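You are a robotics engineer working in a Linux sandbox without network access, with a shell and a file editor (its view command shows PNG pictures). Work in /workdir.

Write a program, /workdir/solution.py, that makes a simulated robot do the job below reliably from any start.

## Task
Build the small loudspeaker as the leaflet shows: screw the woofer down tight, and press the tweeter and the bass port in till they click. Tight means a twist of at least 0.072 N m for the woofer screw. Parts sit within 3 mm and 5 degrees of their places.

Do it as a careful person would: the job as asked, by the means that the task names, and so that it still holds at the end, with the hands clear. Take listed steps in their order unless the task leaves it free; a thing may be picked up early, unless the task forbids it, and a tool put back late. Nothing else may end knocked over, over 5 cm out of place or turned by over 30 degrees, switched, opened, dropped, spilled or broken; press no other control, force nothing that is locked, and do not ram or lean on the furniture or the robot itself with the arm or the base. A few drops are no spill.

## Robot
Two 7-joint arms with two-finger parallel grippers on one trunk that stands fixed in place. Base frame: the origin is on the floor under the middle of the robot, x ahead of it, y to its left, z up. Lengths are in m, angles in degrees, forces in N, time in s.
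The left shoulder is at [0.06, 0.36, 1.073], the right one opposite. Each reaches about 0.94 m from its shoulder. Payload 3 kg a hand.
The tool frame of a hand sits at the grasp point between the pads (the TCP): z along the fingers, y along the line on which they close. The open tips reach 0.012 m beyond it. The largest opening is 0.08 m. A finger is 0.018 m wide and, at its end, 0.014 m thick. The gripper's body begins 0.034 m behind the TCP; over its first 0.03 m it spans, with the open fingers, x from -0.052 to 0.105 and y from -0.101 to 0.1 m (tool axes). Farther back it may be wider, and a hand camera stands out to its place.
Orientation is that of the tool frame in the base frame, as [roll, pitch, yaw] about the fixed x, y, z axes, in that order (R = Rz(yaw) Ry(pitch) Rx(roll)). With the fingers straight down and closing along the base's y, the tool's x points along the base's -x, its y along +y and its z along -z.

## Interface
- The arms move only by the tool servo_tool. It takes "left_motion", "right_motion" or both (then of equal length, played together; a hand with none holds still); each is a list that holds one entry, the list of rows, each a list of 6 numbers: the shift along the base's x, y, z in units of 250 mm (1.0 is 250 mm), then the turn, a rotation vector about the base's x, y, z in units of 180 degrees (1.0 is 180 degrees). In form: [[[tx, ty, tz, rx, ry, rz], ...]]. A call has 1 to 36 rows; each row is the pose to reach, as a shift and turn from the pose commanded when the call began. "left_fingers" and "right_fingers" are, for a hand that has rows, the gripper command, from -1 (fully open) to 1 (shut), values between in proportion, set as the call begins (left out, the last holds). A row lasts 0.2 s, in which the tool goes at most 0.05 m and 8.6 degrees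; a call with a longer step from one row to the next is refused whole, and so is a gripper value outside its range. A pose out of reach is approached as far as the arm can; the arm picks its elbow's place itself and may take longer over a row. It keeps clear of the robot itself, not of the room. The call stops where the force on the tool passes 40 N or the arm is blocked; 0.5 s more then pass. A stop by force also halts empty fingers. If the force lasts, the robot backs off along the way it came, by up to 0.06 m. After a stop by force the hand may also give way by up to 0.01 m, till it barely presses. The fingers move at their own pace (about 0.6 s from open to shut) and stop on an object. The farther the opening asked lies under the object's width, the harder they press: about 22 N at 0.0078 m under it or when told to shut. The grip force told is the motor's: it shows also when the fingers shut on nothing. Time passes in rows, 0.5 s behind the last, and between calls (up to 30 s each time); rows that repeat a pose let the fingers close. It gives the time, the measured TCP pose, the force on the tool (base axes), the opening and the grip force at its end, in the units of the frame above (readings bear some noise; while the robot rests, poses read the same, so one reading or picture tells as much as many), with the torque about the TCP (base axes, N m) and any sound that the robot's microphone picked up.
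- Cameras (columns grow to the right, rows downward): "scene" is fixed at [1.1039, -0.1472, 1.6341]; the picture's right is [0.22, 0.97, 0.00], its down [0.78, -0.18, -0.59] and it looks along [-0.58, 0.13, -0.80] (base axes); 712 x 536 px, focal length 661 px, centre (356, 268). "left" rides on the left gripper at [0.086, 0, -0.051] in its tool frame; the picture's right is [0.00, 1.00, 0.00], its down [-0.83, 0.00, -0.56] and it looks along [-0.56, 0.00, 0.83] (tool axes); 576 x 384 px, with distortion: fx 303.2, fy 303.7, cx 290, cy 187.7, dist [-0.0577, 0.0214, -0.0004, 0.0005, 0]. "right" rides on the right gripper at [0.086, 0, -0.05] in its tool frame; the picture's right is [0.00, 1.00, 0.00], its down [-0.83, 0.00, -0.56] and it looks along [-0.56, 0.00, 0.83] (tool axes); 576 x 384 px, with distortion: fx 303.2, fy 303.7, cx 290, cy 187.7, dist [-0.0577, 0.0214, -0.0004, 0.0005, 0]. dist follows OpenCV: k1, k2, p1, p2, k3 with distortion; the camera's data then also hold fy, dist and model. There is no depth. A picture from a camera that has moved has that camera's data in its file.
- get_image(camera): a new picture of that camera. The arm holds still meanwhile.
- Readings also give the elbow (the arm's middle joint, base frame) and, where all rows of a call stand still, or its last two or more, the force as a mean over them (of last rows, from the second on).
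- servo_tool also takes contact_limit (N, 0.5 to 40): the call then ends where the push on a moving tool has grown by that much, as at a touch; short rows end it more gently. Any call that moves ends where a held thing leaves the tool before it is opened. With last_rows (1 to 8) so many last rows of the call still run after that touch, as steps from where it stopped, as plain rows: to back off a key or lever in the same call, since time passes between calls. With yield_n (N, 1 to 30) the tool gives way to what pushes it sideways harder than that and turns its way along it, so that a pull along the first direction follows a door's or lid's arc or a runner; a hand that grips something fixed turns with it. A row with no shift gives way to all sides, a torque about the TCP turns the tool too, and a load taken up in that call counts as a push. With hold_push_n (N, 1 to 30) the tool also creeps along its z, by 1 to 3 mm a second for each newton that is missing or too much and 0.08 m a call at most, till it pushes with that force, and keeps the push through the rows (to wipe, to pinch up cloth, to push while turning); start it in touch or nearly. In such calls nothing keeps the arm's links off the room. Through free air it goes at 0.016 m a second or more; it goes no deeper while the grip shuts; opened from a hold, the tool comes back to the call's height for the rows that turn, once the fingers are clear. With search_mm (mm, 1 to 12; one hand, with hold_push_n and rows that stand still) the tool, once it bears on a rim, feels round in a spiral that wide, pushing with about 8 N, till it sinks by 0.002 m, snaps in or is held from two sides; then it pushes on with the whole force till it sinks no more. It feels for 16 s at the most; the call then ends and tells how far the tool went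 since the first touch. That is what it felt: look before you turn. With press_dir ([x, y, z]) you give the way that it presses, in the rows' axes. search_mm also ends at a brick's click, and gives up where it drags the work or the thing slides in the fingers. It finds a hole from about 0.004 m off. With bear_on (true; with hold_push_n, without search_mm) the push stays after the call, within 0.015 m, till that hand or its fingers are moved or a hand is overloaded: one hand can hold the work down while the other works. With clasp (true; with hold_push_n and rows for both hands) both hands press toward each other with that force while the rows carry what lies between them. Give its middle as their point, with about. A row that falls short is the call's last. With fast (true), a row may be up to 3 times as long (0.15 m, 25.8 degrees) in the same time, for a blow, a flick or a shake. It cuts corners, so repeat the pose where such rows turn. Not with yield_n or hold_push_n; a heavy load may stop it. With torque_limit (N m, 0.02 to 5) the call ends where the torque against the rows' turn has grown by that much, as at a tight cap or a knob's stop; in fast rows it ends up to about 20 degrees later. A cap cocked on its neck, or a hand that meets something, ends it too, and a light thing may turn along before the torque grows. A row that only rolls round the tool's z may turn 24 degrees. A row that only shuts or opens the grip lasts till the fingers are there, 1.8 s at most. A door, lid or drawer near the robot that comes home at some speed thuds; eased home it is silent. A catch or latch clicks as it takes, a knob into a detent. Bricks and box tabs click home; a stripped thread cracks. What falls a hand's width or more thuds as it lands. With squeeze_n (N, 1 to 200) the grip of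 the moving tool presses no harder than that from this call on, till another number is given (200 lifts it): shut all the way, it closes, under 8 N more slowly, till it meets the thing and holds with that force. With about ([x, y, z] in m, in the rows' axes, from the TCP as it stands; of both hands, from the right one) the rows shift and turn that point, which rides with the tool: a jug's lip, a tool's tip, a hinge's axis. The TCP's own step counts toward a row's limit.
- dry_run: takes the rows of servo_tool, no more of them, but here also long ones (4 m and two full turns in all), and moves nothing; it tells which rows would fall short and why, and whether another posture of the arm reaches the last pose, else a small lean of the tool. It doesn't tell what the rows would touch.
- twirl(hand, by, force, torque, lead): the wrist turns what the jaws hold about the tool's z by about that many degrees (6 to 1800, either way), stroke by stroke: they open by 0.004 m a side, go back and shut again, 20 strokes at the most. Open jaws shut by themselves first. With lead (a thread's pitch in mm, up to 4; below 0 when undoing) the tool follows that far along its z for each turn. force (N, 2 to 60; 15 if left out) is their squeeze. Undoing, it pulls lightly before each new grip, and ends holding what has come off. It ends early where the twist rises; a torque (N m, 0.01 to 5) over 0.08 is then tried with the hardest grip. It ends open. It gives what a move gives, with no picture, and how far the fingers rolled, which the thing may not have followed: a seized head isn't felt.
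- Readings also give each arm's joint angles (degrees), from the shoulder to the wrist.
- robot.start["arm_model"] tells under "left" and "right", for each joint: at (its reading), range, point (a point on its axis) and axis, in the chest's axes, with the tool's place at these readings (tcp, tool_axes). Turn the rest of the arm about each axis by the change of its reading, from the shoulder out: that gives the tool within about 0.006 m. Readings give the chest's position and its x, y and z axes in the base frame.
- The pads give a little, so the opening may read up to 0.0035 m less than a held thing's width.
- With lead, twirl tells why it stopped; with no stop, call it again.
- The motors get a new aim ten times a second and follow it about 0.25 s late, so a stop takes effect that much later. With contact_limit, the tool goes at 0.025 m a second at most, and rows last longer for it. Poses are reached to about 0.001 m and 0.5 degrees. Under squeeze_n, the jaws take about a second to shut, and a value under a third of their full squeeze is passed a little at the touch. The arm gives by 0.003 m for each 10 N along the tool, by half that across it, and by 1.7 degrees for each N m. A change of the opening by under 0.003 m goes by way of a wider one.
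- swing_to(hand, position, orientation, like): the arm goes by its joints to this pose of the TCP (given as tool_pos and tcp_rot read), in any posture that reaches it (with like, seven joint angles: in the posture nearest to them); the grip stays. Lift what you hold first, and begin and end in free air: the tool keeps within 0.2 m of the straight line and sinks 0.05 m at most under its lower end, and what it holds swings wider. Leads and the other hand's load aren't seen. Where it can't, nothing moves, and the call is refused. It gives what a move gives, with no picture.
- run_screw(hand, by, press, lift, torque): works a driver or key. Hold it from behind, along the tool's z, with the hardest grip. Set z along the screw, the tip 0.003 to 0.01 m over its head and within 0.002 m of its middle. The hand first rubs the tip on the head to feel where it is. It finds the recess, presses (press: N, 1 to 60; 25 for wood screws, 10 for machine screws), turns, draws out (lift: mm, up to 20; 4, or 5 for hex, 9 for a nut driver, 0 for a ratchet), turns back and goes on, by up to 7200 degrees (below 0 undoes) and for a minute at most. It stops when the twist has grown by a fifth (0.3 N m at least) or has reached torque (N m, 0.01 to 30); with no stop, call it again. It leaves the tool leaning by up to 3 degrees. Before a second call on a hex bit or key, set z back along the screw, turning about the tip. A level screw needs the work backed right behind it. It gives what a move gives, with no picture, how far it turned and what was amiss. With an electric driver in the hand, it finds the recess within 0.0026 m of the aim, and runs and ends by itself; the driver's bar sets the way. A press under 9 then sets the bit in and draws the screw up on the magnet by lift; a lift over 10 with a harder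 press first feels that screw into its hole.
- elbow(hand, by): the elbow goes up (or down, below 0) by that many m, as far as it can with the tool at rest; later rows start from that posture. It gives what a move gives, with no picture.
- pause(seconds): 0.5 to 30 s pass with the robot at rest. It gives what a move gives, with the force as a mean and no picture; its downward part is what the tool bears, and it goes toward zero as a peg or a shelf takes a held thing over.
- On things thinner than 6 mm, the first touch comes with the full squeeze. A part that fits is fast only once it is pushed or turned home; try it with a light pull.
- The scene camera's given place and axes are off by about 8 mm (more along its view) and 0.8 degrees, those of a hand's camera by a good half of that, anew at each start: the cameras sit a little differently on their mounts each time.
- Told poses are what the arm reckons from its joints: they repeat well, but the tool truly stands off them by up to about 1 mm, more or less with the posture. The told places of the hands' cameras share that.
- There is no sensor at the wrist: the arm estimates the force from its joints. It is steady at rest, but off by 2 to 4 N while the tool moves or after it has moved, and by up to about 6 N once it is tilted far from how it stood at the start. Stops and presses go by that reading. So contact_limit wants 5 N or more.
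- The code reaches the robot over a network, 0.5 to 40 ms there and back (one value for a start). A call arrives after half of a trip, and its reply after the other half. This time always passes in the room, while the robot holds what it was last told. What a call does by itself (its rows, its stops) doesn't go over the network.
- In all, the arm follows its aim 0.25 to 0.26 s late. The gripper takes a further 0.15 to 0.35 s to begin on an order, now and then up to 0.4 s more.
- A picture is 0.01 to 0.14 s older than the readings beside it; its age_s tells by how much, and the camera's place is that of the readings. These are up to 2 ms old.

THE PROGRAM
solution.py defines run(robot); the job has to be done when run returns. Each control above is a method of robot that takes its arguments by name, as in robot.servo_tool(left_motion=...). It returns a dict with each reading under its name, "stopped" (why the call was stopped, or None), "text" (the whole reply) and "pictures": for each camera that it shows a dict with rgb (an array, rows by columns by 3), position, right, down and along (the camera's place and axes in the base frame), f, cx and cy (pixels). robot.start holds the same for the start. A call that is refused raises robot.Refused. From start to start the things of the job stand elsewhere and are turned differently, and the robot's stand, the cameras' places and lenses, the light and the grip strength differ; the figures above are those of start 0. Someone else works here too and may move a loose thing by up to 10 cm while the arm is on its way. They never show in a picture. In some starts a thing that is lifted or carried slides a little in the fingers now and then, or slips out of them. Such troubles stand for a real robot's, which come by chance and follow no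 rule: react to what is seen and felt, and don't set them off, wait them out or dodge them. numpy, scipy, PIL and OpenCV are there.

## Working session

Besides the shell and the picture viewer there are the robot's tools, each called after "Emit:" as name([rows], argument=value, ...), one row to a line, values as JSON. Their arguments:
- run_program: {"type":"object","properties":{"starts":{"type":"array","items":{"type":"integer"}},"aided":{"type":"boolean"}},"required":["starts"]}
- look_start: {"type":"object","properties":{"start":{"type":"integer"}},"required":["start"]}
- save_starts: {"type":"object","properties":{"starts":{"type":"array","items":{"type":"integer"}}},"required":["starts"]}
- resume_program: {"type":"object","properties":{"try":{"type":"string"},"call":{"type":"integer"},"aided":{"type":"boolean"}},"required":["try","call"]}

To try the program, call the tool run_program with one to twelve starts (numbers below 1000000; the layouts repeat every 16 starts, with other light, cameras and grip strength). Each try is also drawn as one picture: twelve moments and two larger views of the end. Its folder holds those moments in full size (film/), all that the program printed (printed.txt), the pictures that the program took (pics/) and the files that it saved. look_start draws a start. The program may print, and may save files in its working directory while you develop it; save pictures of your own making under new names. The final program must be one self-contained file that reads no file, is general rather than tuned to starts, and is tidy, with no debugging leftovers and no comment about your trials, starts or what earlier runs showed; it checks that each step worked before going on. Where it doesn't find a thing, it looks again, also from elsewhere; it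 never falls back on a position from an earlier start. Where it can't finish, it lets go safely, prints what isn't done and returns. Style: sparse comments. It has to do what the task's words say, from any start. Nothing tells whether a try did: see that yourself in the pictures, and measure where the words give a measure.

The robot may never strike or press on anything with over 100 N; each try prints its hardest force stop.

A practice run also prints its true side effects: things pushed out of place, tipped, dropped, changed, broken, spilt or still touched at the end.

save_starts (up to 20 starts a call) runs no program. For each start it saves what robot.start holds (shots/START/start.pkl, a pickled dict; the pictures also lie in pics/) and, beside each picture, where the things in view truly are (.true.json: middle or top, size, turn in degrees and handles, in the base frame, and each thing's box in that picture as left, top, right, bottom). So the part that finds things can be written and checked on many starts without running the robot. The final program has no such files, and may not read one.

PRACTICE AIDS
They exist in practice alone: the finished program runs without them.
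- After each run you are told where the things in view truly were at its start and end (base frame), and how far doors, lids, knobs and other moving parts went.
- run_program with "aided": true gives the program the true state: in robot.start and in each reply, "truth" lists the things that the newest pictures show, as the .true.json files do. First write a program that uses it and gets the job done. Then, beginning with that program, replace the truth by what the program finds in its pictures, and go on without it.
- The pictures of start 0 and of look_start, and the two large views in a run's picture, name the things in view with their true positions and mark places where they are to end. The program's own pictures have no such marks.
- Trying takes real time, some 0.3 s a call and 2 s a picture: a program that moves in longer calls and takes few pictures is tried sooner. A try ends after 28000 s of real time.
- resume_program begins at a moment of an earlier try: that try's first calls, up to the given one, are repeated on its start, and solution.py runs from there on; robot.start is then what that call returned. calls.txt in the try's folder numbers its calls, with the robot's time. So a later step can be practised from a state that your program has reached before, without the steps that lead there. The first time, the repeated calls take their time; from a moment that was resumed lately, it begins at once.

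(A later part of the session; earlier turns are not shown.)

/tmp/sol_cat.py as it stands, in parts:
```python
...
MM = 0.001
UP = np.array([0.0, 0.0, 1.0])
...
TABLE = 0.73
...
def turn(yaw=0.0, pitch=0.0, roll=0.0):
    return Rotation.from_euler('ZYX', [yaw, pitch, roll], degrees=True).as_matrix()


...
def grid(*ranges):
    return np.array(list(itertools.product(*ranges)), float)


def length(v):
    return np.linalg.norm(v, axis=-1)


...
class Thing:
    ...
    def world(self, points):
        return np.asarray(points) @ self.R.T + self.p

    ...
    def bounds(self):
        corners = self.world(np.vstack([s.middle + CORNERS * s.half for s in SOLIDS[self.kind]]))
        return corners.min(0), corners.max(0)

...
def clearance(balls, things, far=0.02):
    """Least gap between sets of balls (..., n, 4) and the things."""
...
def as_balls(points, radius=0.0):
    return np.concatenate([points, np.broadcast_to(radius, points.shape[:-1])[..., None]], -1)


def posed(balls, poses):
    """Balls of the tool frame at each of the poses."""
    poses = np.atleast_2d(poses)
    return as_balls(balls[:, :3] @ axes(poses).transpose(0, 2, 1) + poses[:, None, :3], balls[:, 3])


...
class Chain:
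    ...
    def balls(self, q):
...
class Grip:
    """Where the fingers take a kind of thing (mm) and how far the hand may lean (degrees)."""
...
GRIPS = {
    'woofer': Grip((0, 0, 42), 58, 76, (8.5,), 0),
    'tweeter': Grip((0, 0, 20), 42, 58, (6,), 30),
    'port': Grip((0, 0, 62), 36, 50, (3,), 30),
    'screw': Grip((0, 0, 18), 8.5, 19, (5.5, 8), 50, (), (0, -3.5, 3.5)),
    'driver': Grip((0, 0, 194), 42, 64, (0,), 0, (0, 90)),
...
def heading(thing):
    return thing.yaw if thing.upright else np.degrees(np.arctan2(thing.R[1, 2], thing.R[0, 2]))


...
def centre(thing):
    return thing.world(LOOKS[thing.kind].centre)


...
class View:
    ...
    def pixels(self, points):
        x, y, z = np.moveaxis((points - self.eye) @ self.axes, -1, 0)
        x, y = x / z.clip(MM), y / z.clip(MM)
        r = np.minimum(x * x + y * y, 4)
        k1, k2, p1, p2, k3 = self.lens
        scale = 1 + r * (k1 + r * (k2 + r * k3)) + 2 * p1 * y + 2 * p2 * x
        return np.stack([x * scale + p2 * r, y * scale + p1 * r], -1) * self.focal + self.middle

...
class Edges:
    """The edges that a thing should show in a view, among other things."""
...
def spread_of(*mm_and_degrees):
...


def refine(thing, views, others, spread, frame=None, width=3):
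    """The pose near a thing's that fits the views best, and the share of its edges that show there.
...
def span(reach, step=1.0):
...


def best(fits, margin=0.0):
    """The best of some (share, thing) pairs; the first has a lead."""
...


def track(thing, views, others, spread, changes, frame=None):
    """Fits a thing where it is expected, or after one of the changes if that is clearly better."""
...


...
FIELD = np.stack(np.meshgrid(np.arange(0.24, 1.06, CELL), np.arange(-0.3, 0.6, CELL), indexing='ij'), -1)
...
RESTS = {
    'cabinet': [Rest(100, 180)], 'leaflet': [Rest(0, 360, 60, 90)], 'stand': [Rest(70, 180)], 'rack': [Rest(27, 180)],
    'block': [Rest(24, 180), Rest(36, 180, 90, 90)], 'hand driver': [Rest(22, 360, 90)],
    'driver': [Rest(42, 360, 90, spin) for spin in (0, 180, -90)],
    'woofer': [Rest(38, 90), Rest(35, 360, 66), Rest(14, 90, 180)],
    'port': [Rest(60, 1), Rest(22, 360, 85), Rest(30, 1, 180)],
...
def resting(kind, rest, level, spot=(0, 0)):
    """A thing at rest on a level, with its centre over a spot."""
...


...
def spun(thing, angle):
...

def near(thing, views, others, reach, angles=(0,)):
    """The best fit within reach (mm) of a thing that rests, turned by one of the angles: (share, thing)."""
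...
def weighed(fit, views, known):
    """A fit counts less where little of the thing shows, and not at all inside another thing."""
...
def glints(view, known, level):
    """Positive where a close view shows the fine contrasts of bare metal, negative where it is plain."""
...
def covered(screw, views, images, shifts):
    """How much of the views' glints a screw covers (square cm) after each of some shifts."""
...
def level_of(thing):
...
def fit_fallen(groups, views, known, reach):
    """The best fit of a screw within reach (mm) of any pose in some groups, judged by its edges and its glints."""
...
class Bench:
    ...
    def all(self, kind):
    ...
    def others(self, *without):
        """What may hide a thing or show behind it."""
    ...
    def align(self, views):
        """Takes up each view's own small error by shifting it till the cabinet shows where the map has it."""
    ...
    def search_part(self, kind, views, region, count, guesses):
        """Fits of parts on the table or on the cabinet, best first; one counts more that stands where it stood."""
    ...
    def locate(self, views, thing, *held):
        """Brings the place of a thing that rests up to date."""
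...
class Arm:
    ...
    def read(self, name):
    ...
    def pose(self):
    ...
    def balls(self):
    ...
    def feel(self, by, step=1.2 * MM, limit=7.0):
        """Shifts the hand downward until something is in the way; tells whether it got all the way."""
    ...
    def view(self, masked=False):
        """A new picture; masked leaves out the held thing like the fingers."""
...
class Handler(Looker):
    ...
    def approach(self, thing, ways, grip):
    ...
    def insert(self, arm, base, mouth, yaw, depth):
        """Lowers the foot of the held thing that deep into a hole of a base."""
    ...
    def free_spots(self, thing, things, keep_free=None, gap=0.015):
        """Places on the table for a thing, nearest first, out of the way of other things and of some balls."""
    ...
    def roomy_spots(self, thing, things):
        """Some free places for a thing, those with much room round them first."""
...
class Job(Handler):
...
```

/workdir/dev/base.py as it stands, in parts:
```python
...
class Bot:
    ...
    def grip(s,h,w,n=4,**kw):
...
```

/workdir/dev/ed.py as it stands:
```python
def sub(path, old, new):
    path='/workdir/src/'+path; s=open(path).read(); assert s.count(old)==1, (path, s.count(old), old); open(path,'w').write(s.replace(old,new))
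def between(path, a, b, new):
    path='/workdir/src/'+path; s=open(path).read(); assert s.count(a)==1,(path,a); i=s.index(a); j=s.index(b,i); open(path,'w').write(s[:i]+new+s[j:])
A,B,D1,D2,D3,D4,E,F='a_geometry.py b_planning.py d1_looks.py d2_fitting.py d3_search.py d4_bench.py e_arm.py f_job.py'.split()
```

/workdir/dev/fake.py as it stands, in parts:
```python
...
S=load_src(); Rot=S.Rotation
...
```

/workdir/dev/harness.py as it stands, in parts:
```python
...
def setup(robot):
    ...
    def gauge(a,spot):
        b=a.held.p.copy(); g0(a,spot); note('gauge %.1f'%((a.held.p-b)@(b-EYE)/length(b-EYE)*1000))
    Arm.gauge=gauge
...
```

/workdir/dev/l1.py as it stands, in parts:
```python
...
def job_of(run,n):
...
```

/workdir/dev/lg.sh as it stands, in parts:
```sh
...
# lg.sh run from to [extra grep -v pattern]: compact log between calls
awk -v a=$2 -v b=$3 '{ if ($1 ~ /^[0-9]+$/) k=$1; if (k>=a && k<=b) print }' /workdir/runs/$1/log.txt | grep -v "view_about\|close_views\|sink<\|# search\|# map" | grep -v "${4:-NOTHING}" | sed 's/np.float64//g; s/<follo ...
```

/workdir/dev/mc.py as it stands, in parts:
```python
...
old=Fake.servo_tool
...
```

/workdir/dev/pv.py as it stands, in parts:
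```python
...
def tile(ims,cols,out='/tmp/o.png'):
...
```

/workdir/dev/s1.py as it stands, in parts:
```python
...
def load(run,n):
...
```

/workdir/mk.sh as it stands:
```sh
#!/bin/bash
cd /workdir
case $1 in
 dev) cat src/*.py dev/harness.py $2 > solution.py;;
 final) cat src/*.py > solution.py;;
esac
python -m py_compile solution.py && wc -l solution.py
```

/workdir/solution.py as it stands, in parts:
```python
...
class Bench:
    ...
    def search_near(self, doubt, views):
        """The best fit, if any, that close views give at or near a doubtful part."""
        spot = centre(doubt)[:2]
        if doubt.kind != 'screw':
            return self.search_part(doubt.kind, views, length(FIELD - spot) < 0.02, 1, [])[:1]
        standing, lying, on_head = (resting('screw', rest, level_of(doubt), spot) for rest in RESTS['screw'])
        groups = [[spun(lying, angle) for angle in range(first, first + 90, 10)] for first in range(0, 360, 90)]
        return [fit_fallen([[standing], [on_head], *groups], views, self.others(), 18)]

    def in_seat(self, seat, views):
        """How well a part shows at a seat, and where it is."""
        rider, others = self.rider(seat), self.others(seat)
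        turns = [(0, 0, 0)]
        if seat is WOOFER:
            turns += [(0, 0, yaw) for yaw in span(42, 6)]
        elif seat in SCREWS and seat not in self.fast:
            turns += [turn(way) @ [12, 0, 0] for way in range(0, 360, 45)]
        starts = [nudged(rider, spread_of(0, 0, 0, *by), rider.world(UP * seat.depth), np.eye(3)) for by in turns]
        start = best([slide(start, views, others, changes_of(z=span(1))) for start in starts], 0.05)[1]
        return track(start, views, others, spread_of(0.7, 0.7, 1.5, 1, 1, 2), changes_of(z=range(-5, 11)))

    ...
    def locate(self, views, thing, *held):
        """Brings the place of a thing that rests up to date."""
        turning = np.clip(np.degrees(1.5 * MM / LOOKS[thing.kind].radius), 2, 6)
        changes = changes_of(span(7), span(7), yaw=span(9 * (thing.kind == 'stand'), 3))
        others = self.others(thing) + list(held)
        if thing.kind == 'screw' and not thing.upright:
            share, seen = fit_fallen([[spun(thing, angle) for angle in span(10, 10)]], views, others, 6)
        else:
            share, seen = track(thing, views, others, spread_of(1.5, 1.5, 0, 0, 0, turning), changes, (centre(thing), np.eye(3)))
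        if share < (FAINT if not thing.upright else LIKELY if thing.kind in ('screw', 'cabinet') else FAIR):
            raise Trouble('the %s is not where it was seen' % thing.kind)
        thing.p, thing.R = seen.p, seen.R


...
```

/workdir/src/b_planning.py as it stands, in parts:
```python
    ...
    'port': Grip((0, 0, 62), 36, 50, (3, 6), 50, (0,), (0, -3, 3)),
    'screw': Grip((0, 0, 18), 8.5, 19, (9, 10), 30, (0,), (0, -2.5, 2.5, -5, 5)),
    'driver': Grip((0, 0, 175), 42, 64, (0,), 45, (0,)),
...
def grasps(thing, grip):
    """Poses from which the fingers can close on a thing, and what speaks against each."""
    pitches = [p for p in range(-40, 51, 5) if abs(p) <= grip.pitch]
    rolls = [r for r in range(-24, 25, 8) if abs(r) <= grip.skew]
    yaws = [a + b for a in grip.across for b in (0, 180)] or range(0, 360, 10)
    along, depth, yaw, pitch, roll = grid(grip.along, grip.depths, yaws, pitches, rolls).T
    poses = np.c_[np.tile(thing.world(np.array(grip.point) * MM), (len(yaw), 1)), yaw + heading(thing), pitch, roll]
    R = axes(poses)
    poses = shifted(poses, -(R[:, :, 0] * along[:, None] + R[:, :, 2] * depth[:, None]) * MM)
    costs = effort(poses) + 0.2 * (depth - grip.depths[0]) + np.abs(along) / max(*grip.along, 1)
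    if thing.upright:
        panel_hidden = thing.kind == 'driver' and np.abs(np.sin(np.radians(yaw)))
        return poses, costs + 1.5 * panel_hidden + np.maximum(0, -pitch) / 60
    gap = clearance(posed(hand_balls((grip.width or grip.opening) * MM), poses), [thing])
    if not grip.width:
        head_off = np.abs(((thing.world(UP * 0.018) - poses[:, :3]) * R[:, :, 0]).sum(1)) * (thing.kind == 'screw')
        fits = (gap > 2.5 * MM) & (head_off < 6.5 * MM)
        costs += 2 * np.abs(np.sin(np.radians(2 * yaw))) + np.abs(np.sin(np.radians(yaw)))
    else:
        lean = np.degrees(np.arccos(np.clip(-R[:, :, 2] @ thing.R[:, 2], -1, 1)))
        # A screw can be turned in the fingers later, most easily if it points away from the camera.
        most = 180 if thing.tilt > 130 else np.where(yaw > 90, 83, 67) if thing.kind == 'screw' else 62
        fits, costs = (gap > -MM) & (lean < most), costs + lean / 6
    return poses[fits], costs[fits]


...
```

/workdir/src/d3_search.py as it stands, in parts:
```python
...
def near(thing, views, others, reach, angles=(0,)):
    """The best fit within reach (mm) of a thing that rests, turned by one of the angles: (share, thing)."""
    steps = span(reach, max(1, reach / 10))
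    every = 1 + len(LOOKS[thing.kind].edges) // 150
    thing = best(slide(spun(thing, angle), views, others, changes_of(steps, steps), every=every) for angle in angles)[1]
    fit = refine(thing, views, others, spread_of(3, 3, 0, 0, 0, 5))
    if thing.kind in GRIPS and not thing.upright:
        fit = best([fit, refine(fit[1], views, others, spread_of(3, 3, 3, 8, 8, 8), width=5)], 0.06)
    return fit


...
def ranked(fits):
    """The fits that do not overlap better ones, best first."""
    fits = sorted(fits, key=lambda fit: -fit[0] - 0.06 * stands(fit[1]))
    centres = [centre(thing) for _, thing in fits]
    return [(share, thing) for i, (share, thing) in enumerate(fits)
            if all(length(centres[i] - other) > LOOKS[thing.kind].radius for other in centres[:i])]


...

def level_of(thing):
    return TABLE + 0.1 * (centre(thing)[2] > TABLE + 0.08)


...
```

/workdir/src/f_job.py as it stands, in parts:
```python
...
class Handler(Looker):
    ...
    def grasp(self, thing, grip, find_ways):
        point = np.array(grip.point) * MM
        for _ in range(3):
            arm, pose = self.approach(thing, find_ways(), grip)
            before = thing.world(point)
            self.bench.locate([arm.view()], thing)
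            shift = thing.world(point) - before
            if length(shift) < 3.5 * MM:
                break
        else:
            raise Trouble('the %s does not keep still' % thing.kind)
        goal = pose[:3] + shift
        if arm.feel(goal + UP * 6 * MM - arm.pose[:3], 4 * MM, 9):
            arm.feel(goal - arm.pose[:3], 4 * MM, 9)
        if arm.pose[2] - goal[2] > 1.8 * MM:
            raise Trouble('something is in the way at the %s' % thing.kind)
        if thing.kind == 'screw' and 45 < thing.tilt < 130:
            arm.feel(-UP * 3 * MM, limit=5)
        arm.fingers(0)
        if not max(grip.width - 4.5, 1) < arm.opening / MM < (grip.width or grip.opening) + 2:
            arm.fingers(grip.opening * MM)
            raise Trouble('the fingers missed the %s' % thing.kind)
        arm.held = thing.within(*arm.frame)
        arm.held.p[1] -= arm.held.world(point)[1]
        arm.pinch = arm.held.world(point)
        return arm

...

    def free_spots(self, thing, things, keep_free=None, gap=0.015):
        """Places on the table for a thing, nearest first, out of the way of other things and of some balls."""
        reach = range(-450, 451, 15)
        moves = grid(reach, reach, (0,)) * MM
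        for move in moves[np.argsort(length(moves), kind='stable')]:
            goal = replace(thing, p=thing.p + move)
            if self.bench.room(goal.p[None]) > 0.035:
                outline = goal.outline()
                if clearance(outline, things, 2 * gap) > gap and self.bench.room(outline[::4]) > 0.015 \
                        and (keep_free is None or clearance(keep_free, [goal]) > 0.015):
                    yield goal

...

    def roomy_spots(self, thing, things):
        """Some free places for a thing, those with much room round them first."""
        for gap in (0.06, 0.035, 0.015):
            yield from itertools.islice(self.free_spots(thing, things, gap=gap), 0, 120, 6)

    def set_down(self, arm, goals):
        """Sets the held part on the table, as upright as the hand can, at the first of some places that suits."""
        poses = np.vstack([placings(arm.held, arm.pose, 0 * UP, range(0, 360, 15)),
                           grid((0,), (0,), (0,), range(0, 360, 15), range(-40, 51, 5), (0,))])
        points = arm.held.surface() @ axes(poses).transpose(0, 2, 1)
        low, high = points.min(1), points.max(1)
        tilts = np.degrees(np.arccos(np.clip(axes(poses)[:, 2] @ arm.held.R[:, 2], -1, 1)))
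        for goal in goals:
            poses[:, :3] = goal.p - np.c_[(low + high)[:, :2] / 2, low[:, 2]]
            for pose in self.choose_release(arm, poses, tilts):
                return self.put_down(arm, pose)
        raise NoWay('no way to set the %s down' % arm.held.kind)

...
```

View /workdir/start0/pics/000_scene.png

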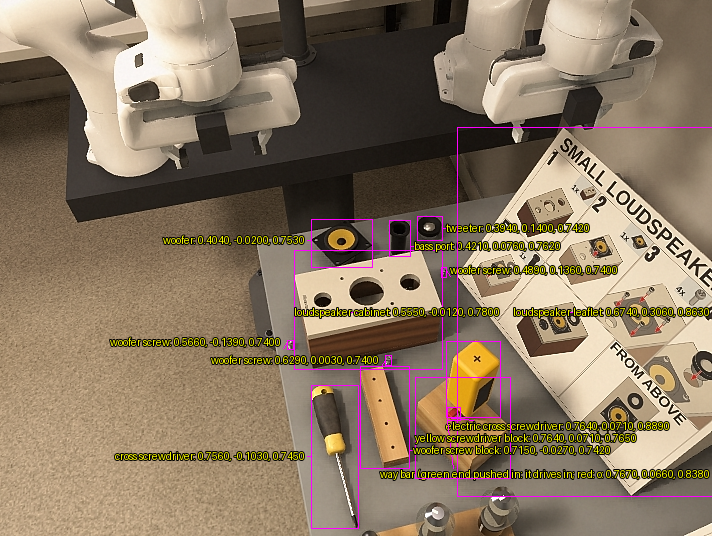

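```bash
cd /workdir/dev; cat mcs.sh mc.py fake.py; cat > /tmp/q.py <<'EOF'
import sys; sys.path.insert(0,'/workdir/dev')
from l1 import *
j,d=job_of('056_start0',32); print(j.bench.corners, j.bench.floor.round(3).tolist())
for r,n in (('056_start0',33),('056_start0',46),('056_start9',97)):
    j,d=job_of(r,n); print([(t.kind,(S.centre(t)*1000).round().tolist(),round(t.tilt),round(S.heading(t))) for t in j.bench.things if t.kind=='screw'])
EOF
python /tmp/q.py
```

```text
#!/bin/bash
cd /workdir/dev; export OMP_NUM_THREADS=1 OPENBLAS_NUM_THREADS=1
timeout 570 python mc.py $1 $2 0 1 2 3 4 5 6 7 > /tmp/mc1.txt 2>&1 &
timeout 570 python mc.py $1 $2 8 9 10 11 12 13 14 15 > /tmp/mc2.txt 2>&1; wait
cat /tmp/mc1.txt /tmp/mc2.txt > /tmp/mc.txt; echo ok $(grep -c " ok " /tmp/mc.txt) of $(wc -l < /tmp/mc.txt); grep -v " ok " /tmp/mc.txt | cut -c1-170
# Monte Carlo of fallen parts with the fake robot: mc.py kind count layouts...
import sys,io,contextlib; kind,count=sys.argv[1],int(sys.argv[2]); Ns=[int(a) for a in sys.argv[3:]] or range(16); sys.argv=sys.argv[:1]
import fake; from fake import *
WID={'screw':8,'tweeter':42,'port':36,'woofer':58}
old=Fake.servo_tool
def servo_tool(s,**kw):
    side='left' if 'left_motion' in kw else 'right'
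    if kw.get(side+'_fingers')==1:
        f=sys._getframe(3); g=f.f_locals['grip']; t=f.f_locals['thing']; kw.pop(side+'_fingers'); o=old(s,**kw); w=(g.width or WID[t.kind])/1000
        if s.arm(side).opening>w+.001: s.log.append(side[0]+':'+t.kind[:4]+('~' if not g.width else '')+str(s.arm(side).pose[3:5].round().astype(int).tolist()).replace(' ',''))
        o[side+'_grip_width']=w; o[side+'_grasp_force']=20; return o
    return old(s,**kw)
Fake.servo_tool=servo_tool
def case(N,i,rest=1):
    rng=np.random.default_rng(1000*N+i); fake.N=N; W=fake.W=world2(N); r=Fake(N); r.log=[]; j=r.job=S.Job(r); b=j.bench
    b.map_large([],[]); cab=b.one('cabinet'); own=b.all(kind); pick=own[rng.integers(len(own))]
    done={'woofer':[],'screw':['woofer','screw'],'tweeter':['woofer','screw'],'port':['woofer','screw','tweeter']}[kind]
    b.things=[t for t in b.things if t.kind not in done and t is not pick]
    b.filled={s for s in S.SEATS if s.kind in done}
    if kind=='screw': b.filled.remove(S.SCREWS[rng.integers(4)])
    elif kind!='woofer': b.fast=set(b.filled)-{S.WOOFER}
    R=S.RESTS[kind][rest]
    while 1:
        t=S.Thing(kind,np.zeros(3),S.turn(rng.uniform(0,360),R.tilt)); u=rng.uniform(0,1)**2
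        t.p[:2]=pick.p[:2]*(1-u)+cab.p[:2]*u+rng.normal(0,.03,2); t.p[2]=S.TABLE-t.world(S.LOOKS[kind].edges[:,:3])[:,2].min()
        if S.clearance(S.as_balls(t.surface()),b.obstacles())>0 and (S.centre(t)[:2]>b.corners[0]).all(): break
    b.things.append(t); j.mapped=j.calibrated=True
    for a in j.arms: j.park(a)
    return j,r,t
if __name__=='__main__':
  for N in Ns:
    for i in range(count):
        j,r,t=case(N,i); t0=time.time(); at=((S.centre(t)-j.bench.one('cabinet').p)[:2]*1000).round().astype(int).tolist(); hd=round(S.heading(t))
        try:
            with contextlib.redirect_stdout(io.StringIO()):
                j.fit([s for s in S.SEATS if s.kind==kind and s not in j.bench.filled])
            res='ok'
        except S.Trouble as e: res='FAIL %s %s'%(e,[f.name for f in traceback.extract_tb(e.__traceback__)][2:])
        print(N,i,at,hd,res,' '.join(r.log),'%.0fs'%(time.time()-t0),r.worst or '',flush=True)

# kinematic stand-in for the robot: checks planning only
import sys,traceback; sys.path.insert(0,'/workdir/dev')
from tw import *
S=load_src(); Rot=S.Rotation
class V:
    def __init__(s,m): s.mount=m
S.Arm.view=lambda s,masked=False:V(s.mount)
S.Arm.see_gripped=S.Arm.see_held=S.Bench.locate=S.Bench.align=S.fit_mount=lambda *a:None
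S.Bench.find_cabinet=lambda s,v:[t for t in W if t.kind=='cabinet'][0]
def map_large(s,v,h):
    if len(s.things)<2:
        s.things=[t for t in W if t.kind!='table']; s.corners=np.array([[.338,-.159+SH.get(N%16,0)],[1.06,.45]])
        s.floor=S.cv2.convexHull(np.float32(np.vstack([t.outline()[:,:2] for t in s.others()])))[:,0]
S.Bench.map_large=map_large; S.Bench.map_parts=lambda *a:None
S.Bench.check_seat=lambda s,seat,v:s.filled.add(seat)
S.Bench.in_seat=lambda s,seat,v:(0,s.rider(seat))
S.Job.run_down=lambda *a:True
def world2(n):
    W=world(S,n)
    for t in W:
        if t.kind=='wall': t.p[1]=max(t.p[1],0.51)
        if t.kind=='hand driver': t.p=t.p-t.R[:,0]*0.054+S.UP*.0155; t.R=t.R@S.turn(0,90)
    return W
class Fake:
    class Refused(Exception): pass
    def __init__(s,n):
        s.start=pickle.load(open(f'/workdir/shots/{n}/start.pkl','rb')); s.n=0; s.worst={}; s.q6=99
    def arm(s,side): return s.job.arms[side=='left']
    def swing_to(s,hand,**k):
        arm=s.arm(hand); (np.linalg.norm(arm.pose[:3]-arm.home[:3])>.03) and print('[swing %s]'%sys._getframe(4).f_code.co_name,end=' '); return {hand+'_joint angles':np.array(k['like']),hand+'_tool_pos':k['position'],hand+'_tcp_rot':k['orientation']}
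    def servo_tool(s,**kw):
        s.n+=1; side='left' if 'left_motion' in kw else 'right'; arm=s.arm(side)
        p0=arm.pose; q=arm.joints; last=p0; out={'stopped':None,'text':'snap' if sys._getframe(2).f_code.co_name=='press_home' else ''}
        for row in np.array(kw[side+'_motion'][0]):
            R=Rot.from_rotvec(row[3:]*np.pi).as_matrix()@S.axes(p0); pose=arm.unwound(np.r_[p0[:3]+row[:3]*.25,Rot.from_matrix(R@S.DOWN).as_euler('ZYX',degrees=True)])
            assert np.linalg.norm(pose[:3]-last[:3])<=0.05 and np.degrees(Rot.from_matrix(R@S.axes(last).T).magnitude())<=8.6
            if np.abs(pose-last).max()>1e-6:
                qq,ok=arm.chain.solve(pose[None],q,last); q=qq[0]
                if not ok[0]: s.worst[sys._getframe(3).f_code.co_name]=(side,pose.round(2).tolist())
            last=pose
        out[side+'_tool_pos']=last[:3]; out[side+'_tcp_rot']=Rot.from_matrix(S.axes(last)).as_euler('xyz',degrees=True); out[side+'_joint angles']=np.degrees(q)
        if side+'_fingers' in kw:
            w=(1-kw[side+'_fingers'])*0.04
            if w==0:
                f=sys._getframe(3); w=f.f_locals['grip'].width/1000; arm.opening>w+.001 and print(side[0]+':'+f.f_locals['thing'].kind[:4],last[3:].round().astype(int).tolist(),end=' ')
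            out[side+'_grip_width']=w; out[side+'_grasp_force']=20
        return out
def attempt(self,action,*a):
    try: action(*a); return True
    except S.Trouble as e: print('TROUBLE',e,[f.name for f in traceback.extract_tb(e.__traceback__)][2:]); self.failures+=2; return False
S.Job.attempt=attempt
import os
if os.environ.get('SKEW'): S.GRIPS['screw'].skew=int(os.environ['SKEW'])
if __name__=='__main__':
  for N in map(int,sys.argv[1:]) if len(sys.argv)>1 else range(16):
    W=world2(N); r=Fake(N); r.job=S.Job(r); t0=time.time()
    print('==',N,end=' ')
    r.job.build()
    print('   calls',r.n,'time',round(time.time()-t0),r.worst,flush=True)
[[ 0.34 -0.16]
 [ 1.06  0.43]] [[0.9950000047683716, -0.11900000274181366], [0.9950000047683716, 0.09099999815225601], [0.9950000047683716, 0.09099999815225601], [0.8450000286102295, 0.503000020980835], [0.843999981880188, 0.503000020980835], [0.4320000112056732, 0.38999998569488525], [0.4320000112056732, 0.3889999985694885], [0.37299999594688416, 0.1420000046491623], [0.35499998927116394, -0.0020000000949949026], [0.3610000014305115, -0.014999999664723873], [0.38499999046325684, -0.0689999982714653], [0.5649999976158142, -0.14499999582767487], [0.9950000047683716, -0.11900000274181366]]
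[('screw', [482.0, -68.0, 740.0], 0, 0), ('screw', [629.0, 1.0, 740.0], 0, 0), ('screw', [565.0, -141.0, 740.0], 0, 0), ('screw', [498.0, 133.0, 734.0], 81, -14)]
[('screw', [566.0, -141.0, 740.0], 0, 0), ('screw', [629.0, 2.0, 740.0], 0, 0), ('screw', [482.0, -68.0, 740.0], 0, 0), ('screw', [498.0, 132.0, 734.0], 81, -14)]
[('screw', [659.0, 9.0, 740.0], 0, 0), ('screw', [482.0, 31.0, 740.0], 0, 0), ('screw', [840.0, 32.0, 729.0], 69, -98)]
```

```bash
cd /workdir/dev; grep "# map" ../runs/056_start9/log.txt | tail -1 | sed 's/np.float64//g' | cut -c250-900; cat sp.py; cat sv.py; cat show.py | head -30
```

```text
-126.0]), ('tweeter', [533.0, 171.0])] doubts [((0.65), 'screw', [659.0, 9.0, 730.0], 0), ((0.35), 'screw', [481.0, 31.0, 730.0], 0), ((0.33), 'screw', [840.0, 25.0, 730.0], 0), ((0.39), 'screw', [839.0, 22.0, 728.0], 87), ((0.38), 'screw', [426.0, -37.0, 754.0], 171), ((0.36), 'screw', [615.0, -63.0, 832.0], 81), ((0.34), 'screw', [836.0, -100.0, 732.0], 81), ((0.34), 'screw', [539.0, -21.0, 850.0], 180), ((0.34), 'screw', [549.0, -87.0, 850.0], 180)]
# pairs of close views that show a loose screw near their middle -> cached cases
from s1 import *
import pickle,glob,re
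def pairs(prefs):
    for f in sorted(sum([glob.glob('/workdir/runs/%s*/log.txt'%a) for a in prefs],[])):
        run=f.split('/')[3]; L=open(f).read().split('\n'); ns=[]
        for l in L:
            m=re.match(r'\d+ pic (\d+) \w+ close_views',l)
            if m: ns.append(int(m.group(1)))
            elif l.startswith('   # search screw 2') and len(ns)>1: yield run,ns[-2:]; ns=[]
def prep(run,ns):
    V=[]; T=[]
    for n in ns:
        j,arm,v,t=load(run,n); V.append(v); T+=t
    j.bench.align(V)
    A=sum(np.eye(3)-np.outer(v.axes[:,2],v.axes[:,2]) for v in V); p=np.linalg.solve(A,sum((np.eye(3)-np.outer(v.axes[:,2],v.axes[:,2]))@v.eye for v in V))
    T=[t for t in T if S.length(np.array(t['centre'][:2])-p[:2])<.022 and abs(t['centre'][2]-p[2])<.03]
    return j,V,p,(T[0] if T else None)
if __name__=='__main__':
    for run,ns in pairs(['055']):
        j,V,p,t=prep(run,ns)
        if not t: continue
        level=S.TABLE+.1*(t['centre'][2]>.8); out=[]
        for rest in S.RESTS['screw']:
            m=S.Thing('screw',np.zeros(3),S.turn(0,rest.tilt)); m.p[2]=level-m.world(S.LOOKS['screw'].edges[:,:3])[:,2].min(); m.p[:2]+=np.array(t['centre'][:2])-S.centre(m)[:2]
            sh,th=S.weighed(S.near(m,V,j.bench.others(),10,range(0,360,15) if rest.tilt==81 else (0,)),V,j.bench.others())
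            out.append('%.2f(%.0f,%.0f)'%(sh,S.length(S.centre(th)[:2]-t['centre'][:2])*1000,th.tilt))
        r=j.bench.search_near(S.Thing('screw',p),V)
        print(run[4:],ns,'true',t.get('tilt',0),round(t['centre'][2]*1000),*out,'search',['%.2f(%.0f,%.0f)'%(sh,S.length(S.centre(th)[:2]-t['centre'][:2])*1000,th.tilt) for sh,th in r],flush=True)
# sv.py run pics... : crops round the true loose screws nearest the picture's middle, with truth
from s1 import *
from pv import tile
import cv2
def crops(run,ns,scale=3,half=32):
    ims=[]
    for n in ns:
        j,arm,v,T=load(run,n); d=pk(run,n)
        T=[t for t in T if (t.get('tilt',0)>20 or t['centre'][2]<.8)]
        if not T: continue
        t=min(T,key=lambda t:S.length(v.pixels(np.array(t['centre']))-[288,130])); u=v.pixels(np.array(t['centre']))
        im=cv2.getRectSubPix(d['pic']['rgb'][...,::-1].copy(),(2*half,2*half),tuple(map(float,u)))[::-1,::-1]
        im=cv2.resize(im,None,fx=scale,fy=scale,interpolation=cv2.INTER_CUBIC); cv2.putText(im,'%d t%d %s'%(n,t.get('tilt',0),d['tag'][:5]),(2,12),0,.45,(0,0,255),1); ims.append(im)
    return ims
if __name__=='__main__': tile(crops(sys.argv[1],map(int,sys.argv[2:])),6)
from vis import *
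# usage: show.py run n1 n2 ... : crop round the held thing / a kind
def mkview(d):
    st=d['state']; i=['right','left'].index(d['side'])
    return view(d,{d['side']:st['mounts'][i]}),i
def held_of(d,i):
    h=d['state']['held'][i]
    if not h: return None
    p,R,w=tool(d); return S.Thing(*h).carried(p,R)
def true_screw(d,near):
    c=[x for x in d['last']['truth'] if x['name']=='woofer screw']
    return min(c,key=lambda x:np.linalg.norm(np.array(x['centre'])-near)) if c else None
if __name__=='__main__':
    run=sys.argv[1]; ims=[]
    for n in map(int,sys.argv[2:]):
        d=pk(run,n); v,i=mkview(d); h=held_of(d,i); p,R,w=tool(d)
        c=v.pixels((h.world([0,0,.01]) if h else p+R[:,2]*.035)[None])[0].astype(int)
        im=d['pic']['rgb'][max(c[1]-45,0):c[1]+45,c[0]-45:c[0]+45][::-1,::-1,::-1]
        im=cv2.resize(np.uint8(255*(im/255.)**.7),None,fx=4,fy=4,interpolation=cv2.INTER_CUBIC)
        cv2.putText(im,str(n),(5,20),0,.6,(0,255,255),1); ims.append(cv2.resize(im,(300,300)))
        print(n,d['tag'],true_screw(d,p))
    while len(ims)%4: ims.append(np.zeros_like(ims[0]))
    cv2.imwrite('/tmp/show.png',np.vstack([np.hstack(ims[i:i+4]) for i in range(0,len(ims),4)]))
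```

```bash
cd /workdir/dev; cat > cv.py <<'EOF'
# cv.py run pics... : middle of close views with known-thing mask and glints
from s1 import *
from pv import tile
import cv2
ims=[]
for n in map(int,sys.argv[2:]):
    j,arm,v,T=load(sys.argv[1],n); d=pk(sys.argv[1],n); u=(288.,188.)
    if 'grasp' in d['tag'] or 'put_down<' == d['tag'][:9]:
        t=min(T,key=lambda t:S.length(np.array(t['centre'])-arm.pose[:3])); u=tuple(map(float,v.pixels(np.array(t['centre']))))
    g=S.glints(v,[t for t in j.bench.others() if not(t.kind=='screw' and not t.upright)],S.TABLE)
    im=cv2.getRectSubPix(d['pic']['rgb'][...,::-1].copy(),(100,100),u)[::-1,::-1]
    gg=cv2.cvtColor(np.uint8(np.clip(cv2.getRectSubPix(np.float32(g),(100,100),u)*250+90,0,255)),cv2.COLOR_GRAY2BGR)[::-1,::-1]
    im=cv2.resize(np.hstack([im,gg]),None,fx=1.6,fy=1.6,interpolation=cv2.INTER_CUBIC); cv2.putText(im,'%d %s'%(n,d['tag'][:5]),(2,12),0,.45,(0,0,255),1); ims.append(im)
tile(ims,4)
EOF
python cv.py 056_start9 82 83 84 85 86 87 88 89 90 91 92 93; cp /tmp/o.png /tmp/o1.png; grep "pic.*grasp" ../runs/056_start4/log.txt; python cv.py 056_start4 42 43 59 77
```

```text
57 pic 22 left grasp<take<spoilt<fetch<fit
115 pic 39 right grasp<take<spoilt<make_room<fetch<fit
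128 pic 42 right grasp<take<spoilt<lay_out<fetch<fit
130 pic 43 right grasp<take<spoilt<lay_out<fetch<fit
174 pic 59 right grasp<take<spoilt<lay_out<fetch<fit
228 pic 77 right grasp<take<spoilt<lay_out<fetch<fit
```

View /tmp/o1.png

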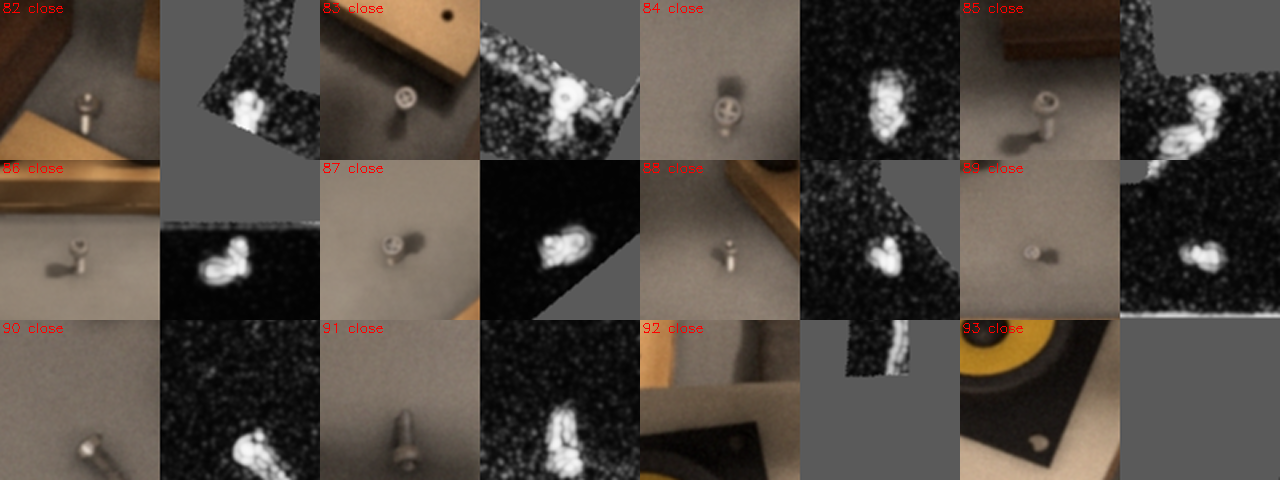

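View /tmp/o.png

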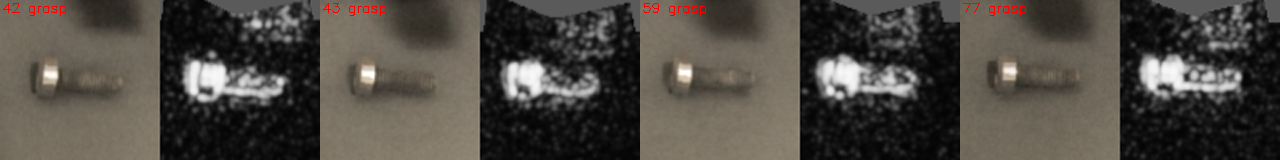

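```bash
cd /workdir/dev; cat s1.py | head -20; cat > /tmp/q.py <<'EOF'
import sys; sys.path.insert(0,'/workdir/dev')
from s1 import *
def parts(f,V,O):
    im=[S.glints(v,O,S.level_of(f)) for v in V]; sh=S.refine(f,V,O,S.spread_of(.01,.01,0,0,0,.01))[0]; n=sum(len(S.Edges(v,f,O)) for v in V)
    return 'share %.2f n %d cov %.2f'%(sh,n,S.covered(f,V,im,np.zeros((1,3)))[0]),(S.centre(f)*1000).round(1).tolist(),round(f.tilt),round(S.heading(f))
for n in (42,43,59,77):
    j,arm,v,T=load('056_start4',n); t=[x for x in j.bench.all('screw') if not x.upright][0]; O=j.bench.others(t)
    s,f=S.fit_fallen([[S.spun(t,a) for a in (-10,0,10)]],[v],O,6)
    print(n,'%.2f'%s,parts(f,[v],O),'prior',(S.centre(t)*1000).round(1).tolist(),round(t.tilt),[x['centre'] for x in T if x.get('tilt',0)>20])
for ns,d in (((86,87),(840,25,730,0)),((88,89),(839,22,728,87)),((90,91),(426,-37,754,171))):
    V=[]
    for n in ns: j,arm,v,T=load('056_start9',n); V.append(v)
    j.bench.align(V); O=j.bench.others(); print([ (t.p*1000).round().tolist() for t in j.bench.all('screw')])
    dd=S.Thing('screw',np.array(d[:3])/1000,S.turn(0,d[3]))
    st,ly,oh=(S.resting('screw',r,S.TABLE,S.centre(dd)[:2]) for r in S.RESTS['screw'])
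    for g in [[st],[oh]]+[[S.spun(ly,a) for a in range(f,f+90,10)] for f in range(0,360,90)]:
        s,f=S.fit_fallen([g],V,O,18); print(ns,'%.2f'%s,parts(f,V,O))
EOF
python /tmp/q.py
```

```text
from l1 import *
import glob,re
def held_cases(prefs):
    for f in sorted(sum([glob.glob('/workdir/runs/%s*/log.txt'%a) for a in prefs],[])):
        L=open(f).read().split('\n'); run=f.split('/')[3]
        for i,l in enumerate(L):
            m=re.match(r'\d+ pic (\d+) ',l)
            if m and any(x.startswith('   # held') and 'screw' in x for x in L[i+1:i+3] if x.startswith('   #')) and L[i+1].startswith('   #'): yield run,int(m.group(1))
def load(run,n):
    d=pk(run,n); s=d['state']; m=int(run.split('start')[1])%16
    st=pickle.load(open('/workdir/shots/%d/start.pkl'%m,'rb'))
    class R:
        start=st
        class Refused(Exception): pass
        def get_image(camera): return {'pictures':{camera:d['pic']}}
    j=S.Job(R); j.readings.update(d['last']); b=j.bench; T=lambda t:t and S.Thing(*t)
    b.things=[T(t) for t in s['things']]; b.corners,b.floor=s['corners'],s['floor']; b.filled,b.fast,j.tried=({S.SEATS[i] for i in s[k]} for k in('filled','fast','tried'))
    for a,h,p,m in zip(j.arms,s['held'],s['pinch'],s['mounts']): a.held,a.pinch=T(h),p; a.mount[:]=m
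    arm=j.arms[d['side']=='left']; v=arm.view()
    return j,arm,v,[t for t in d['last'].get('truth',[]) if t['name']=='woofer screw']
42 0.26 ('share 0.37 n 144 cov 0.39', [435.6, 142.3, 733.9], 81, 175) prior [436.4, 147.1, 733.9] 81 [[0.436, 0.145, 0.733]]
43 0.18 ('share 0.27 n 140 cov 0.27', [434.4, 140.9, 733.9], 81, 173) prior [435.6, 142.3, 733.9] 81 [[0.436, 0.145, 0.733]]
59 0.16 ('share 0.25 n 130 cov 0.30', [433.6, 141.7, 733.9], 81, 168) prior [433.9, 144.9, 733.9] 81 [[0.436, 0.145, 0.733]]
77 0.18 ('share 0.25 n 146 cov 0.35', [435.1, 142.8, 733.9], 81, 172) prior [434.4, 145.1, 733.9] 81 [[0.436, 0.145, 0.733]]
[[659.0, 9.0, 730.0], [482.0, 31.0, 730.0]]
(86, 87) 0.32 ('share 0.32 n 277 cov 0.79', [839.8, 25.0, 740.0], 0, 0)
(86, 87) 0.27 ('share 0.25 n 252 cov 0.90', [839.6, 26.1, 740.0], 180, 0)
(86, 87) 0.34 ('share 0.30 n 280 cov 1.07', [839.8, 31.1, 728.3], 89, 92)
(86, 87) 0.22 ('share 0.20 n 285 cov 0.78', [836.0, 30.9, 733.9], 81, 109)
(86, 87) 0.26 ('share 0.25 n 292 cov 0.81', [835.6, 33.7, 733.9], 81, -89)
(86, 87) 0.27 ('share 0.26 n 294 cov 0.81', [835.5, 33.7, 733.9], 81, -87)
[[659.0, 9.0, 730.0], [482.0, 31.0, 730.0], [841.0, 41.0, 726.0]]
(88, 89) 0.32 ('share 0.44 n 237 cov 0.10', [840.0, 25.3, 740.0], 0, 0)
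(88, 89) 0.28 ('share 0.37 n 212 cov 0.07', [839.5, 25.3, 739.7], 167, -169)
(88, 89) 0.15 ('share 0.25 n 275 cov 0.09', [839.6, 31.1, 733.9], 81, 52)
(88, 89) 0.18 ('share 0.31 n 232 cov 0.00', [839.5, 30.2, 730.2], 95, 92)
(88, 89) 0.15 ('share 0.24 n 272 cov 0.10', [843.4, 32.2, 733.9], 81, -124)
(88, 89) 0.08 ('share 0.21 n 291 cov -0.17', [835.2, 35.2, 733.9], 81, -19)
[[659.0, 9.0, 730.0], [482.0, 31.0, 730.0], [841.0, 41.0, 726.0]]
(90, 91) 0.13 ('share 0.15 n 279 cov 0.42', [429.9, -39.4, 740.0], 0, 0)
(90, 91) 0.22 ('share 0.23 n 244 cov 0.66', [423.9, -37.1, 740.0], 180, 0)
(90, 91) 0.24 ('share 0.21 n 282 cov 0.86', [429.7, -35.2, 733.9], 81, 8)
(90, 91) 0.34 ('share 0.30 n 284 cov 1.00', [431.9, -35.2, 733.9], 81, 178)
(90, 91) 0.33 ('share 0.30 n 284 cov 0.99', [431.6, -35.2, 733.9], 81, 179)
(90, 91) 0.23 ('share 0.20 n 282 cov 0.89', [430.6, -35.4, 733.9], 81, -2)
```

```bash
cd /workdir; cat > dev/e_tmp.py <<'EOF'
from ed import *
sub(D4,'''        others = self.others(thing) + list(held)
        if thing.kind == 'screw' and not thing.upright:
            share, seen = fit_fallen([[spun(thing, angle) for angle in span(10, 10)]], views, others, 6)
        else:
            share, seen = track(thing, views, others, spread_of(1.5, 1.5, 0, 0, 0, turning), changes, (centre(thing), np.eye(3)))
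''','''        share, seen = track(thing, views, self.others(thing) + list(held), spread_of(1.5, 1.5, 0, 0, 0, turning),
                            changes, (centre(thing), np.eye(3)))
''')
between(D4,'''        spot = centre(doubt)[:2]
''','''    def in_seat''','''        spot = centre(doubt)
        if doubt.kind == 'screw':
            return [search_screw(views, self.others(), TABLE + 0.1 * (spot[2] > TABLE + 0.08), spot[:2])]
        return self.search_part(doubt.kind, views, length(FIELD - spot[:2]) < 0.02, 1, [])[:1]

''')
s=open('/workdir/src/'+D3).read(); s=s[:s.index('def level_of')]+'''def search_screw(views, known, level, spot):
    """The best fit of a screw that rests near a spot of a level, judged by its edges and by the glints that it covers."""
    images = [glints(view, known, level) for view in views]
    standing, lying, on_head = (resting('screw', rest, level, spot) for rest in RESTS['screw'])
    groups = [[spun(lying, angle) for angle in range(first, first + 90, 10)] for first in range(0, 360, 90)]
    shifts, fits = grid(span(18, 1.5), span(18, 1.5), (0,)) * MM, []
    for group in [[standing], [on_head], *groups]:
        scores = np.array([covered(screw, views, images, shifts) for screw in group])
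        pose, shift = np.unravel_index(scores.argmax(), scores.shape)
        start = replace(group[pose], p=group[pose].p + shifts[shift])
        share, screw = weighed(near(start, views, known, 2, (-8, 0, 8) if len(group) > 1 else (0,)), views, known)
        fits.append((share and share + 0.15 * covered(screw, views, images, np.zeros((1, 3)))[0] - 0.07, screw))
    return best(fits)
'''
open('/workdir/src/'+D3,'w').write(s)
sub(D3,'''    if thing.kind in GRIPS and not thing.upright:
        fit = best([fit, refine(fit[1], views, others, spread_of(3, 3, 3, 8, 8, 8), width=5)], 0.06)
    return fit
''','''    # A fallen thing may lean on another; a screw on the table would then rather be fitted to its shadow.
    if thing.kind in GRIPS and not thing.upright and (thing.kind != 'screw' or thing.p[2] > TABLE + 0.08):
        fit = best([fit, refine(fit[1], views, others, spread_of(3, 3, 3, 8, 8, 8), width=5)], 0.06)
    return fit
''')
sub(D3,'''centres = [centre(thing) for _, thing in fits]''','''centres = [centre(thing)[:2] for _, thing in fits]''')
sub(B,'''Grip((0, 0, 18), 8.5, 19, (9, 10), 30, (0,), (0, -2.5, 2.5, -5, 5))''','''Grip((0, 0, 18), 8.5, 19, (10, 11, 12), 15, (0,), (0, -3, 3))''')
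sub(B,'''        fits, costs = (gap > -MM) & (lean < most), costs + lean / 6
''','''        fits, costs = (gap > -MM) & (lean < most), costs + (np.abs(pitch) if thing.kind == 'screw' else lean) / 6
''')
sub(F,'''        point = np.array(grip.point) * MM
        for _ in range(3):
            arm, pose = self.approach(thing, find_ways(), grip)
            before = thing.world(point)
            self.bench.locate([arm.view()], thing)
''','''        point = np.array(grip.point) * MM
        lying_screw = thing.kind == 'screw' and 15 < thing.tilt < 130
        for _ in range(3):
            arm, pose = self.approach(thing, find_ways(), grip)
            before = thing.world(point)
            if not lying_screw:
                self.bench.locate([arm.view()], thing)
''')
sub(F,'''        if thing.kind == 'screw' and 45 < thing.tilt < 130:
            arm.feel(-UP * 3 * MM, limit=5)
''','''        if lying_screw:
            arm.feel(-UP * 5 * MM, limit=5)
''')
between(F,'''    def roomy_spots''','''    def set_down''','''    def roomy_spots(self, thing, things):
        """Some free places for a thing, those far from all that is tall first."""
        spots = list(self.free_spots(thing, things, step=25))
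        rooms = [clearance(as_balls(centre(spot)[None] * [1, 1, 0] + UP * (TABLE + 0.055)), 
                           [other for other in things if other.bounds()[1][2] > TABLE + 0.04], 0.12) for spot in spots]
        costs = [0.05 * length(spot.p - thing.p) - room for spot, room in zip(spots, rooms)]
        return [spots[i] for i in np.argsort(costs)[:40]]

''')
sub(F,'''keep_free=None, gap=0.015):''','''keep_free=None, step=15):''')
sub(F,'''        reach = range(-450, 451, 15)''','''        reach = span(450, step)''')
sub(F,'''clearance(outline, things, 2 * gap) > gap and''','''clearance(outline, things) > 0.015 and''')
EOF
cd dev; python e_tmp.py; sed -i "s/b=a.held.p.copy(); g0(a,spot); note('gauge %.1f'%((a.held.p-b)@(b-EYE)\/length(b-EYE)\*1000))/b=a.held.p.copy(); r=g0(a,spot); note('gauge %.1f'%((a.held.p-b)@(b-EYE)\/length(b-EYE)*1000),r); return r/" harness.py; grep -n "g0(a" harness.py
python - <<'EOF'
s=open('fake.py').read()
s=s.replace("S.Job.run_down=lambda *a:True\n","""S.Job.run_down=lambda *a:True
S.Arm.gauge=lambda *a:True
def search_near(s,d,v):
    if d.kind=='screw' and not d.upright: d=S.spun(S.resting('screw',S.RESTS['screw'][1],S.TABLE,S.centre(d)[:2]),S.heading(d))
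    return [(1,d)]
S.Bench.search_near=search_near
""")
s=s.replace("            if np.abs(pose-last).max()>1e-6:","""            if 'contact_limit' in kw and pose[2]<.8:
                B=S.posed(arm.balls(),pose)[0]
                if (B[:,2]-B[:,3]).min()<S.TABLE-.0008: out['stopped']='touch'; break
            if np.abs(pose-last).max()>1e-6:""")
open('fake.py','w').write(s)
s=open('mc.py').read()
s=s.replace("f=sys._getframe(3); g=","f=sys._getframe(3)\n        if 'grip' not in f.f_locals:\n            kw.pop(side+'_fingers'); s.log.append('comb%s'%s.arm(side).pose[3:5].round().astype(int).tolist()); o=old(s,**kw); o[side+'_grasp_force']=20; return o\n        g=")
open('mc.py','w').write(s)
EOF
cd ..; ./mk.sh final; dev/mcs.sh screw 4; head -20 /tmp/mc.txt | cut -c1-150
```

```text
66:        b=a.held.p.copy(); r=g0(a,spot); note('gauge %.1f'%((a.held.p-b)@(b-EYE)/length(b-EYE)*1000),r); return r
2067 solution.py
ok 57 of 64
2 2 [145, 13] -14 FAIL no room to take the screw ['fetch']  1s 
2 3 [210, 18] -43 FAIL no room to take the screw ['fetch']  2s 
5 1 [249, 68] -82 FAIL no room to take the screw ['fetch']  2s 
5 3 [-67, 35] 47 FAIL no room to take the screw ['fetch']  4s 
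6 3 [105, -91] 67 FAIL no room to take the screw ['fetch']  1s 
10 2 [126, 38] -45 FAIL no room to take the screw ['fetch']  2s 
13 1 [-51, 107] -47 FAIL no room to take the screw ['fetch']  4s 
0 0 [-71, -61] 97 ok l:cabi[0,0] r:scre~[97,-30] r:scre[-83,0] comb[-12, 45] 11s 
0 1 [-94, 169] -18 ok r:scre~[12,-10] l:scre[-78,0] comb[0, 45] 5s {'feel': ('right', [0.39, -0.02, 0.74, 102.17, -10.0, -0.0]), 'rise': ('right', [0.
0 2 [-101, 45] 107 ok r:port[-2,0] r:scre~[197,35] l:scre[-73,0] comb[-180, 45] 10s 
0 3 [-72, -64] 156 ok l:cabi[0,0] l:scre~[-4,-5] l:scre[-4,0] comb[-12, 45] 11s 
1 0 [-115, 0] -143 ok r:scre~[17,5] r:scre[17,0] comb[0, 45] 4s 
1 1 [229, -119] 65 ok r:scre~[65,0] r:scre[245,0] comb[0, 45] 6s 
1 2 [123, -50] 129 ok l:cabi[0,0] r:scre~[89,-5] r:scre[89,15] comb[168, -30] 7s 
1 3 [45, 113] 92 ok l:cabi[0,0] r:scre~[182,10] r:scre[92,15] comb[192, -30] 10s 
2 0 [43, -139] -124 ok r:scre~[146,-20] r:scre[56,-5] comb[0, 40] 4s 
2 1 [71, -147] -175 ok r:scre~[-5,10] r:scre[-5,0] comb[0, 45] 6s 
2 2 [145, 13] -14 FAIL no room to take the screw ['fetch']  1s 
2 3 [210, 18] -43 FAIL no room to take the screw ['fetch']  2s 
3 0 [65, 41] 62 ok r:port[3,5] l:cabi[3,0] r:scre[242,0] comb[27, 45] 5s 
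3 1 [95, 17] -61 ok l:cabi[3,0] r:scre[119,0] comb[159, 45] 6s 
3 2 [88, 52] -37 ok l:cabi[3,0] r:scre~[173,0] r:scre[113,0] comb[3, 45] 12s 
3 3 [103, 24] -41 ok l:cabi[3,0] r:scre~[49,5] r:scre[139,0] comb[15, 45] 9s 
4 0 [253, -15] -33 ok l:driv[23,0] r:scre~[-13,-15] r:scre[137,0] comb[180, 45] 7s {'move': ('right', [0.38, -0.03, 0.8, -43.15, -15.0, -0.0])}
4 1 [204, -48] -158 ok r:scre~[92,-5] l:scre[-223,0] comb[0, 45] 6s 
4 2 [-177, 164] -80 ok l:port[-32,10] r:scre[100,0] comb[0, 45] 6s 
4 3 [-122, 149] 73 ok l:port[-32,10] r:scre~[73,5] r:scre[253,0] comb[0, 45] 13s 
```

```bash
cd /workdir; grep -H "left the tool" runs/0[2-5]*/log.txt | sed 's/np.float64//g; s/<follow_route//; s/ t[0-9.]* / /; s/ F\[[^]]*\]//; s/<travel//; s/, /,/g; s/q\[[^]]*\]//; s/runs\///; s/log.txt//; s/(.*//' | cut -c1-170 | head -50
```

```text
035_start28/:240 r move<go<fit [0.3829,0.0268,0.8499] [179.6,0.6,-170.1] w0.0  ['stopped in row 7 
035_start29/:50 r move<go<fit [0.4227,0.2679,0.901] [-179.9,0.1,140.1] w0.0  ['stopped in row 7 
038_start2/:86 r move<view_about<survey<look_round [0.5105,0.1244,0.8718] [-179.9,-34.5,-50.0] w0.0  ['stopped in row 1 
038_start2/:   # SETBACK Trouble
047_start14/:118 l move<aim<insert<fit [0.5056,0.065,0.8669] [-179.8,-15.0,31.4] w0.0  ['heard: thud','stopped in row 18 
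054_start0/:165 r move<aim<gauge_beside<fit [0.5741,0.0173,0.872] [-179.9,14.7,37.7] w0.0  ['heard: thud','stopped in row 10 
054_start1/:411 l move<aim<insert<fit [0.5189,0.1638,0.876] [-179.9,-5.2,130.1] w0.0  ['heard: thud','stopped in row 7 
054_start3/:85 l move<aim<gauge_beside<fit [0.6091,0.1338,0.9111] [180.0,0.0,-179.9] w0.0  ['stopped in row 10 
055_start9/:523 r move<comb<fit [0.5072,0.0481,0.881] [-180.0,-15.5,-114.6] w0.0  ['stopped in row 7 
056_start9/:154 r feel<gauge<gauge<gauge_beside<fit [0.5352,-0.0902,0.8537] [178.6,44.9,-89.6] w0.0  ['stopped in row 9 
```

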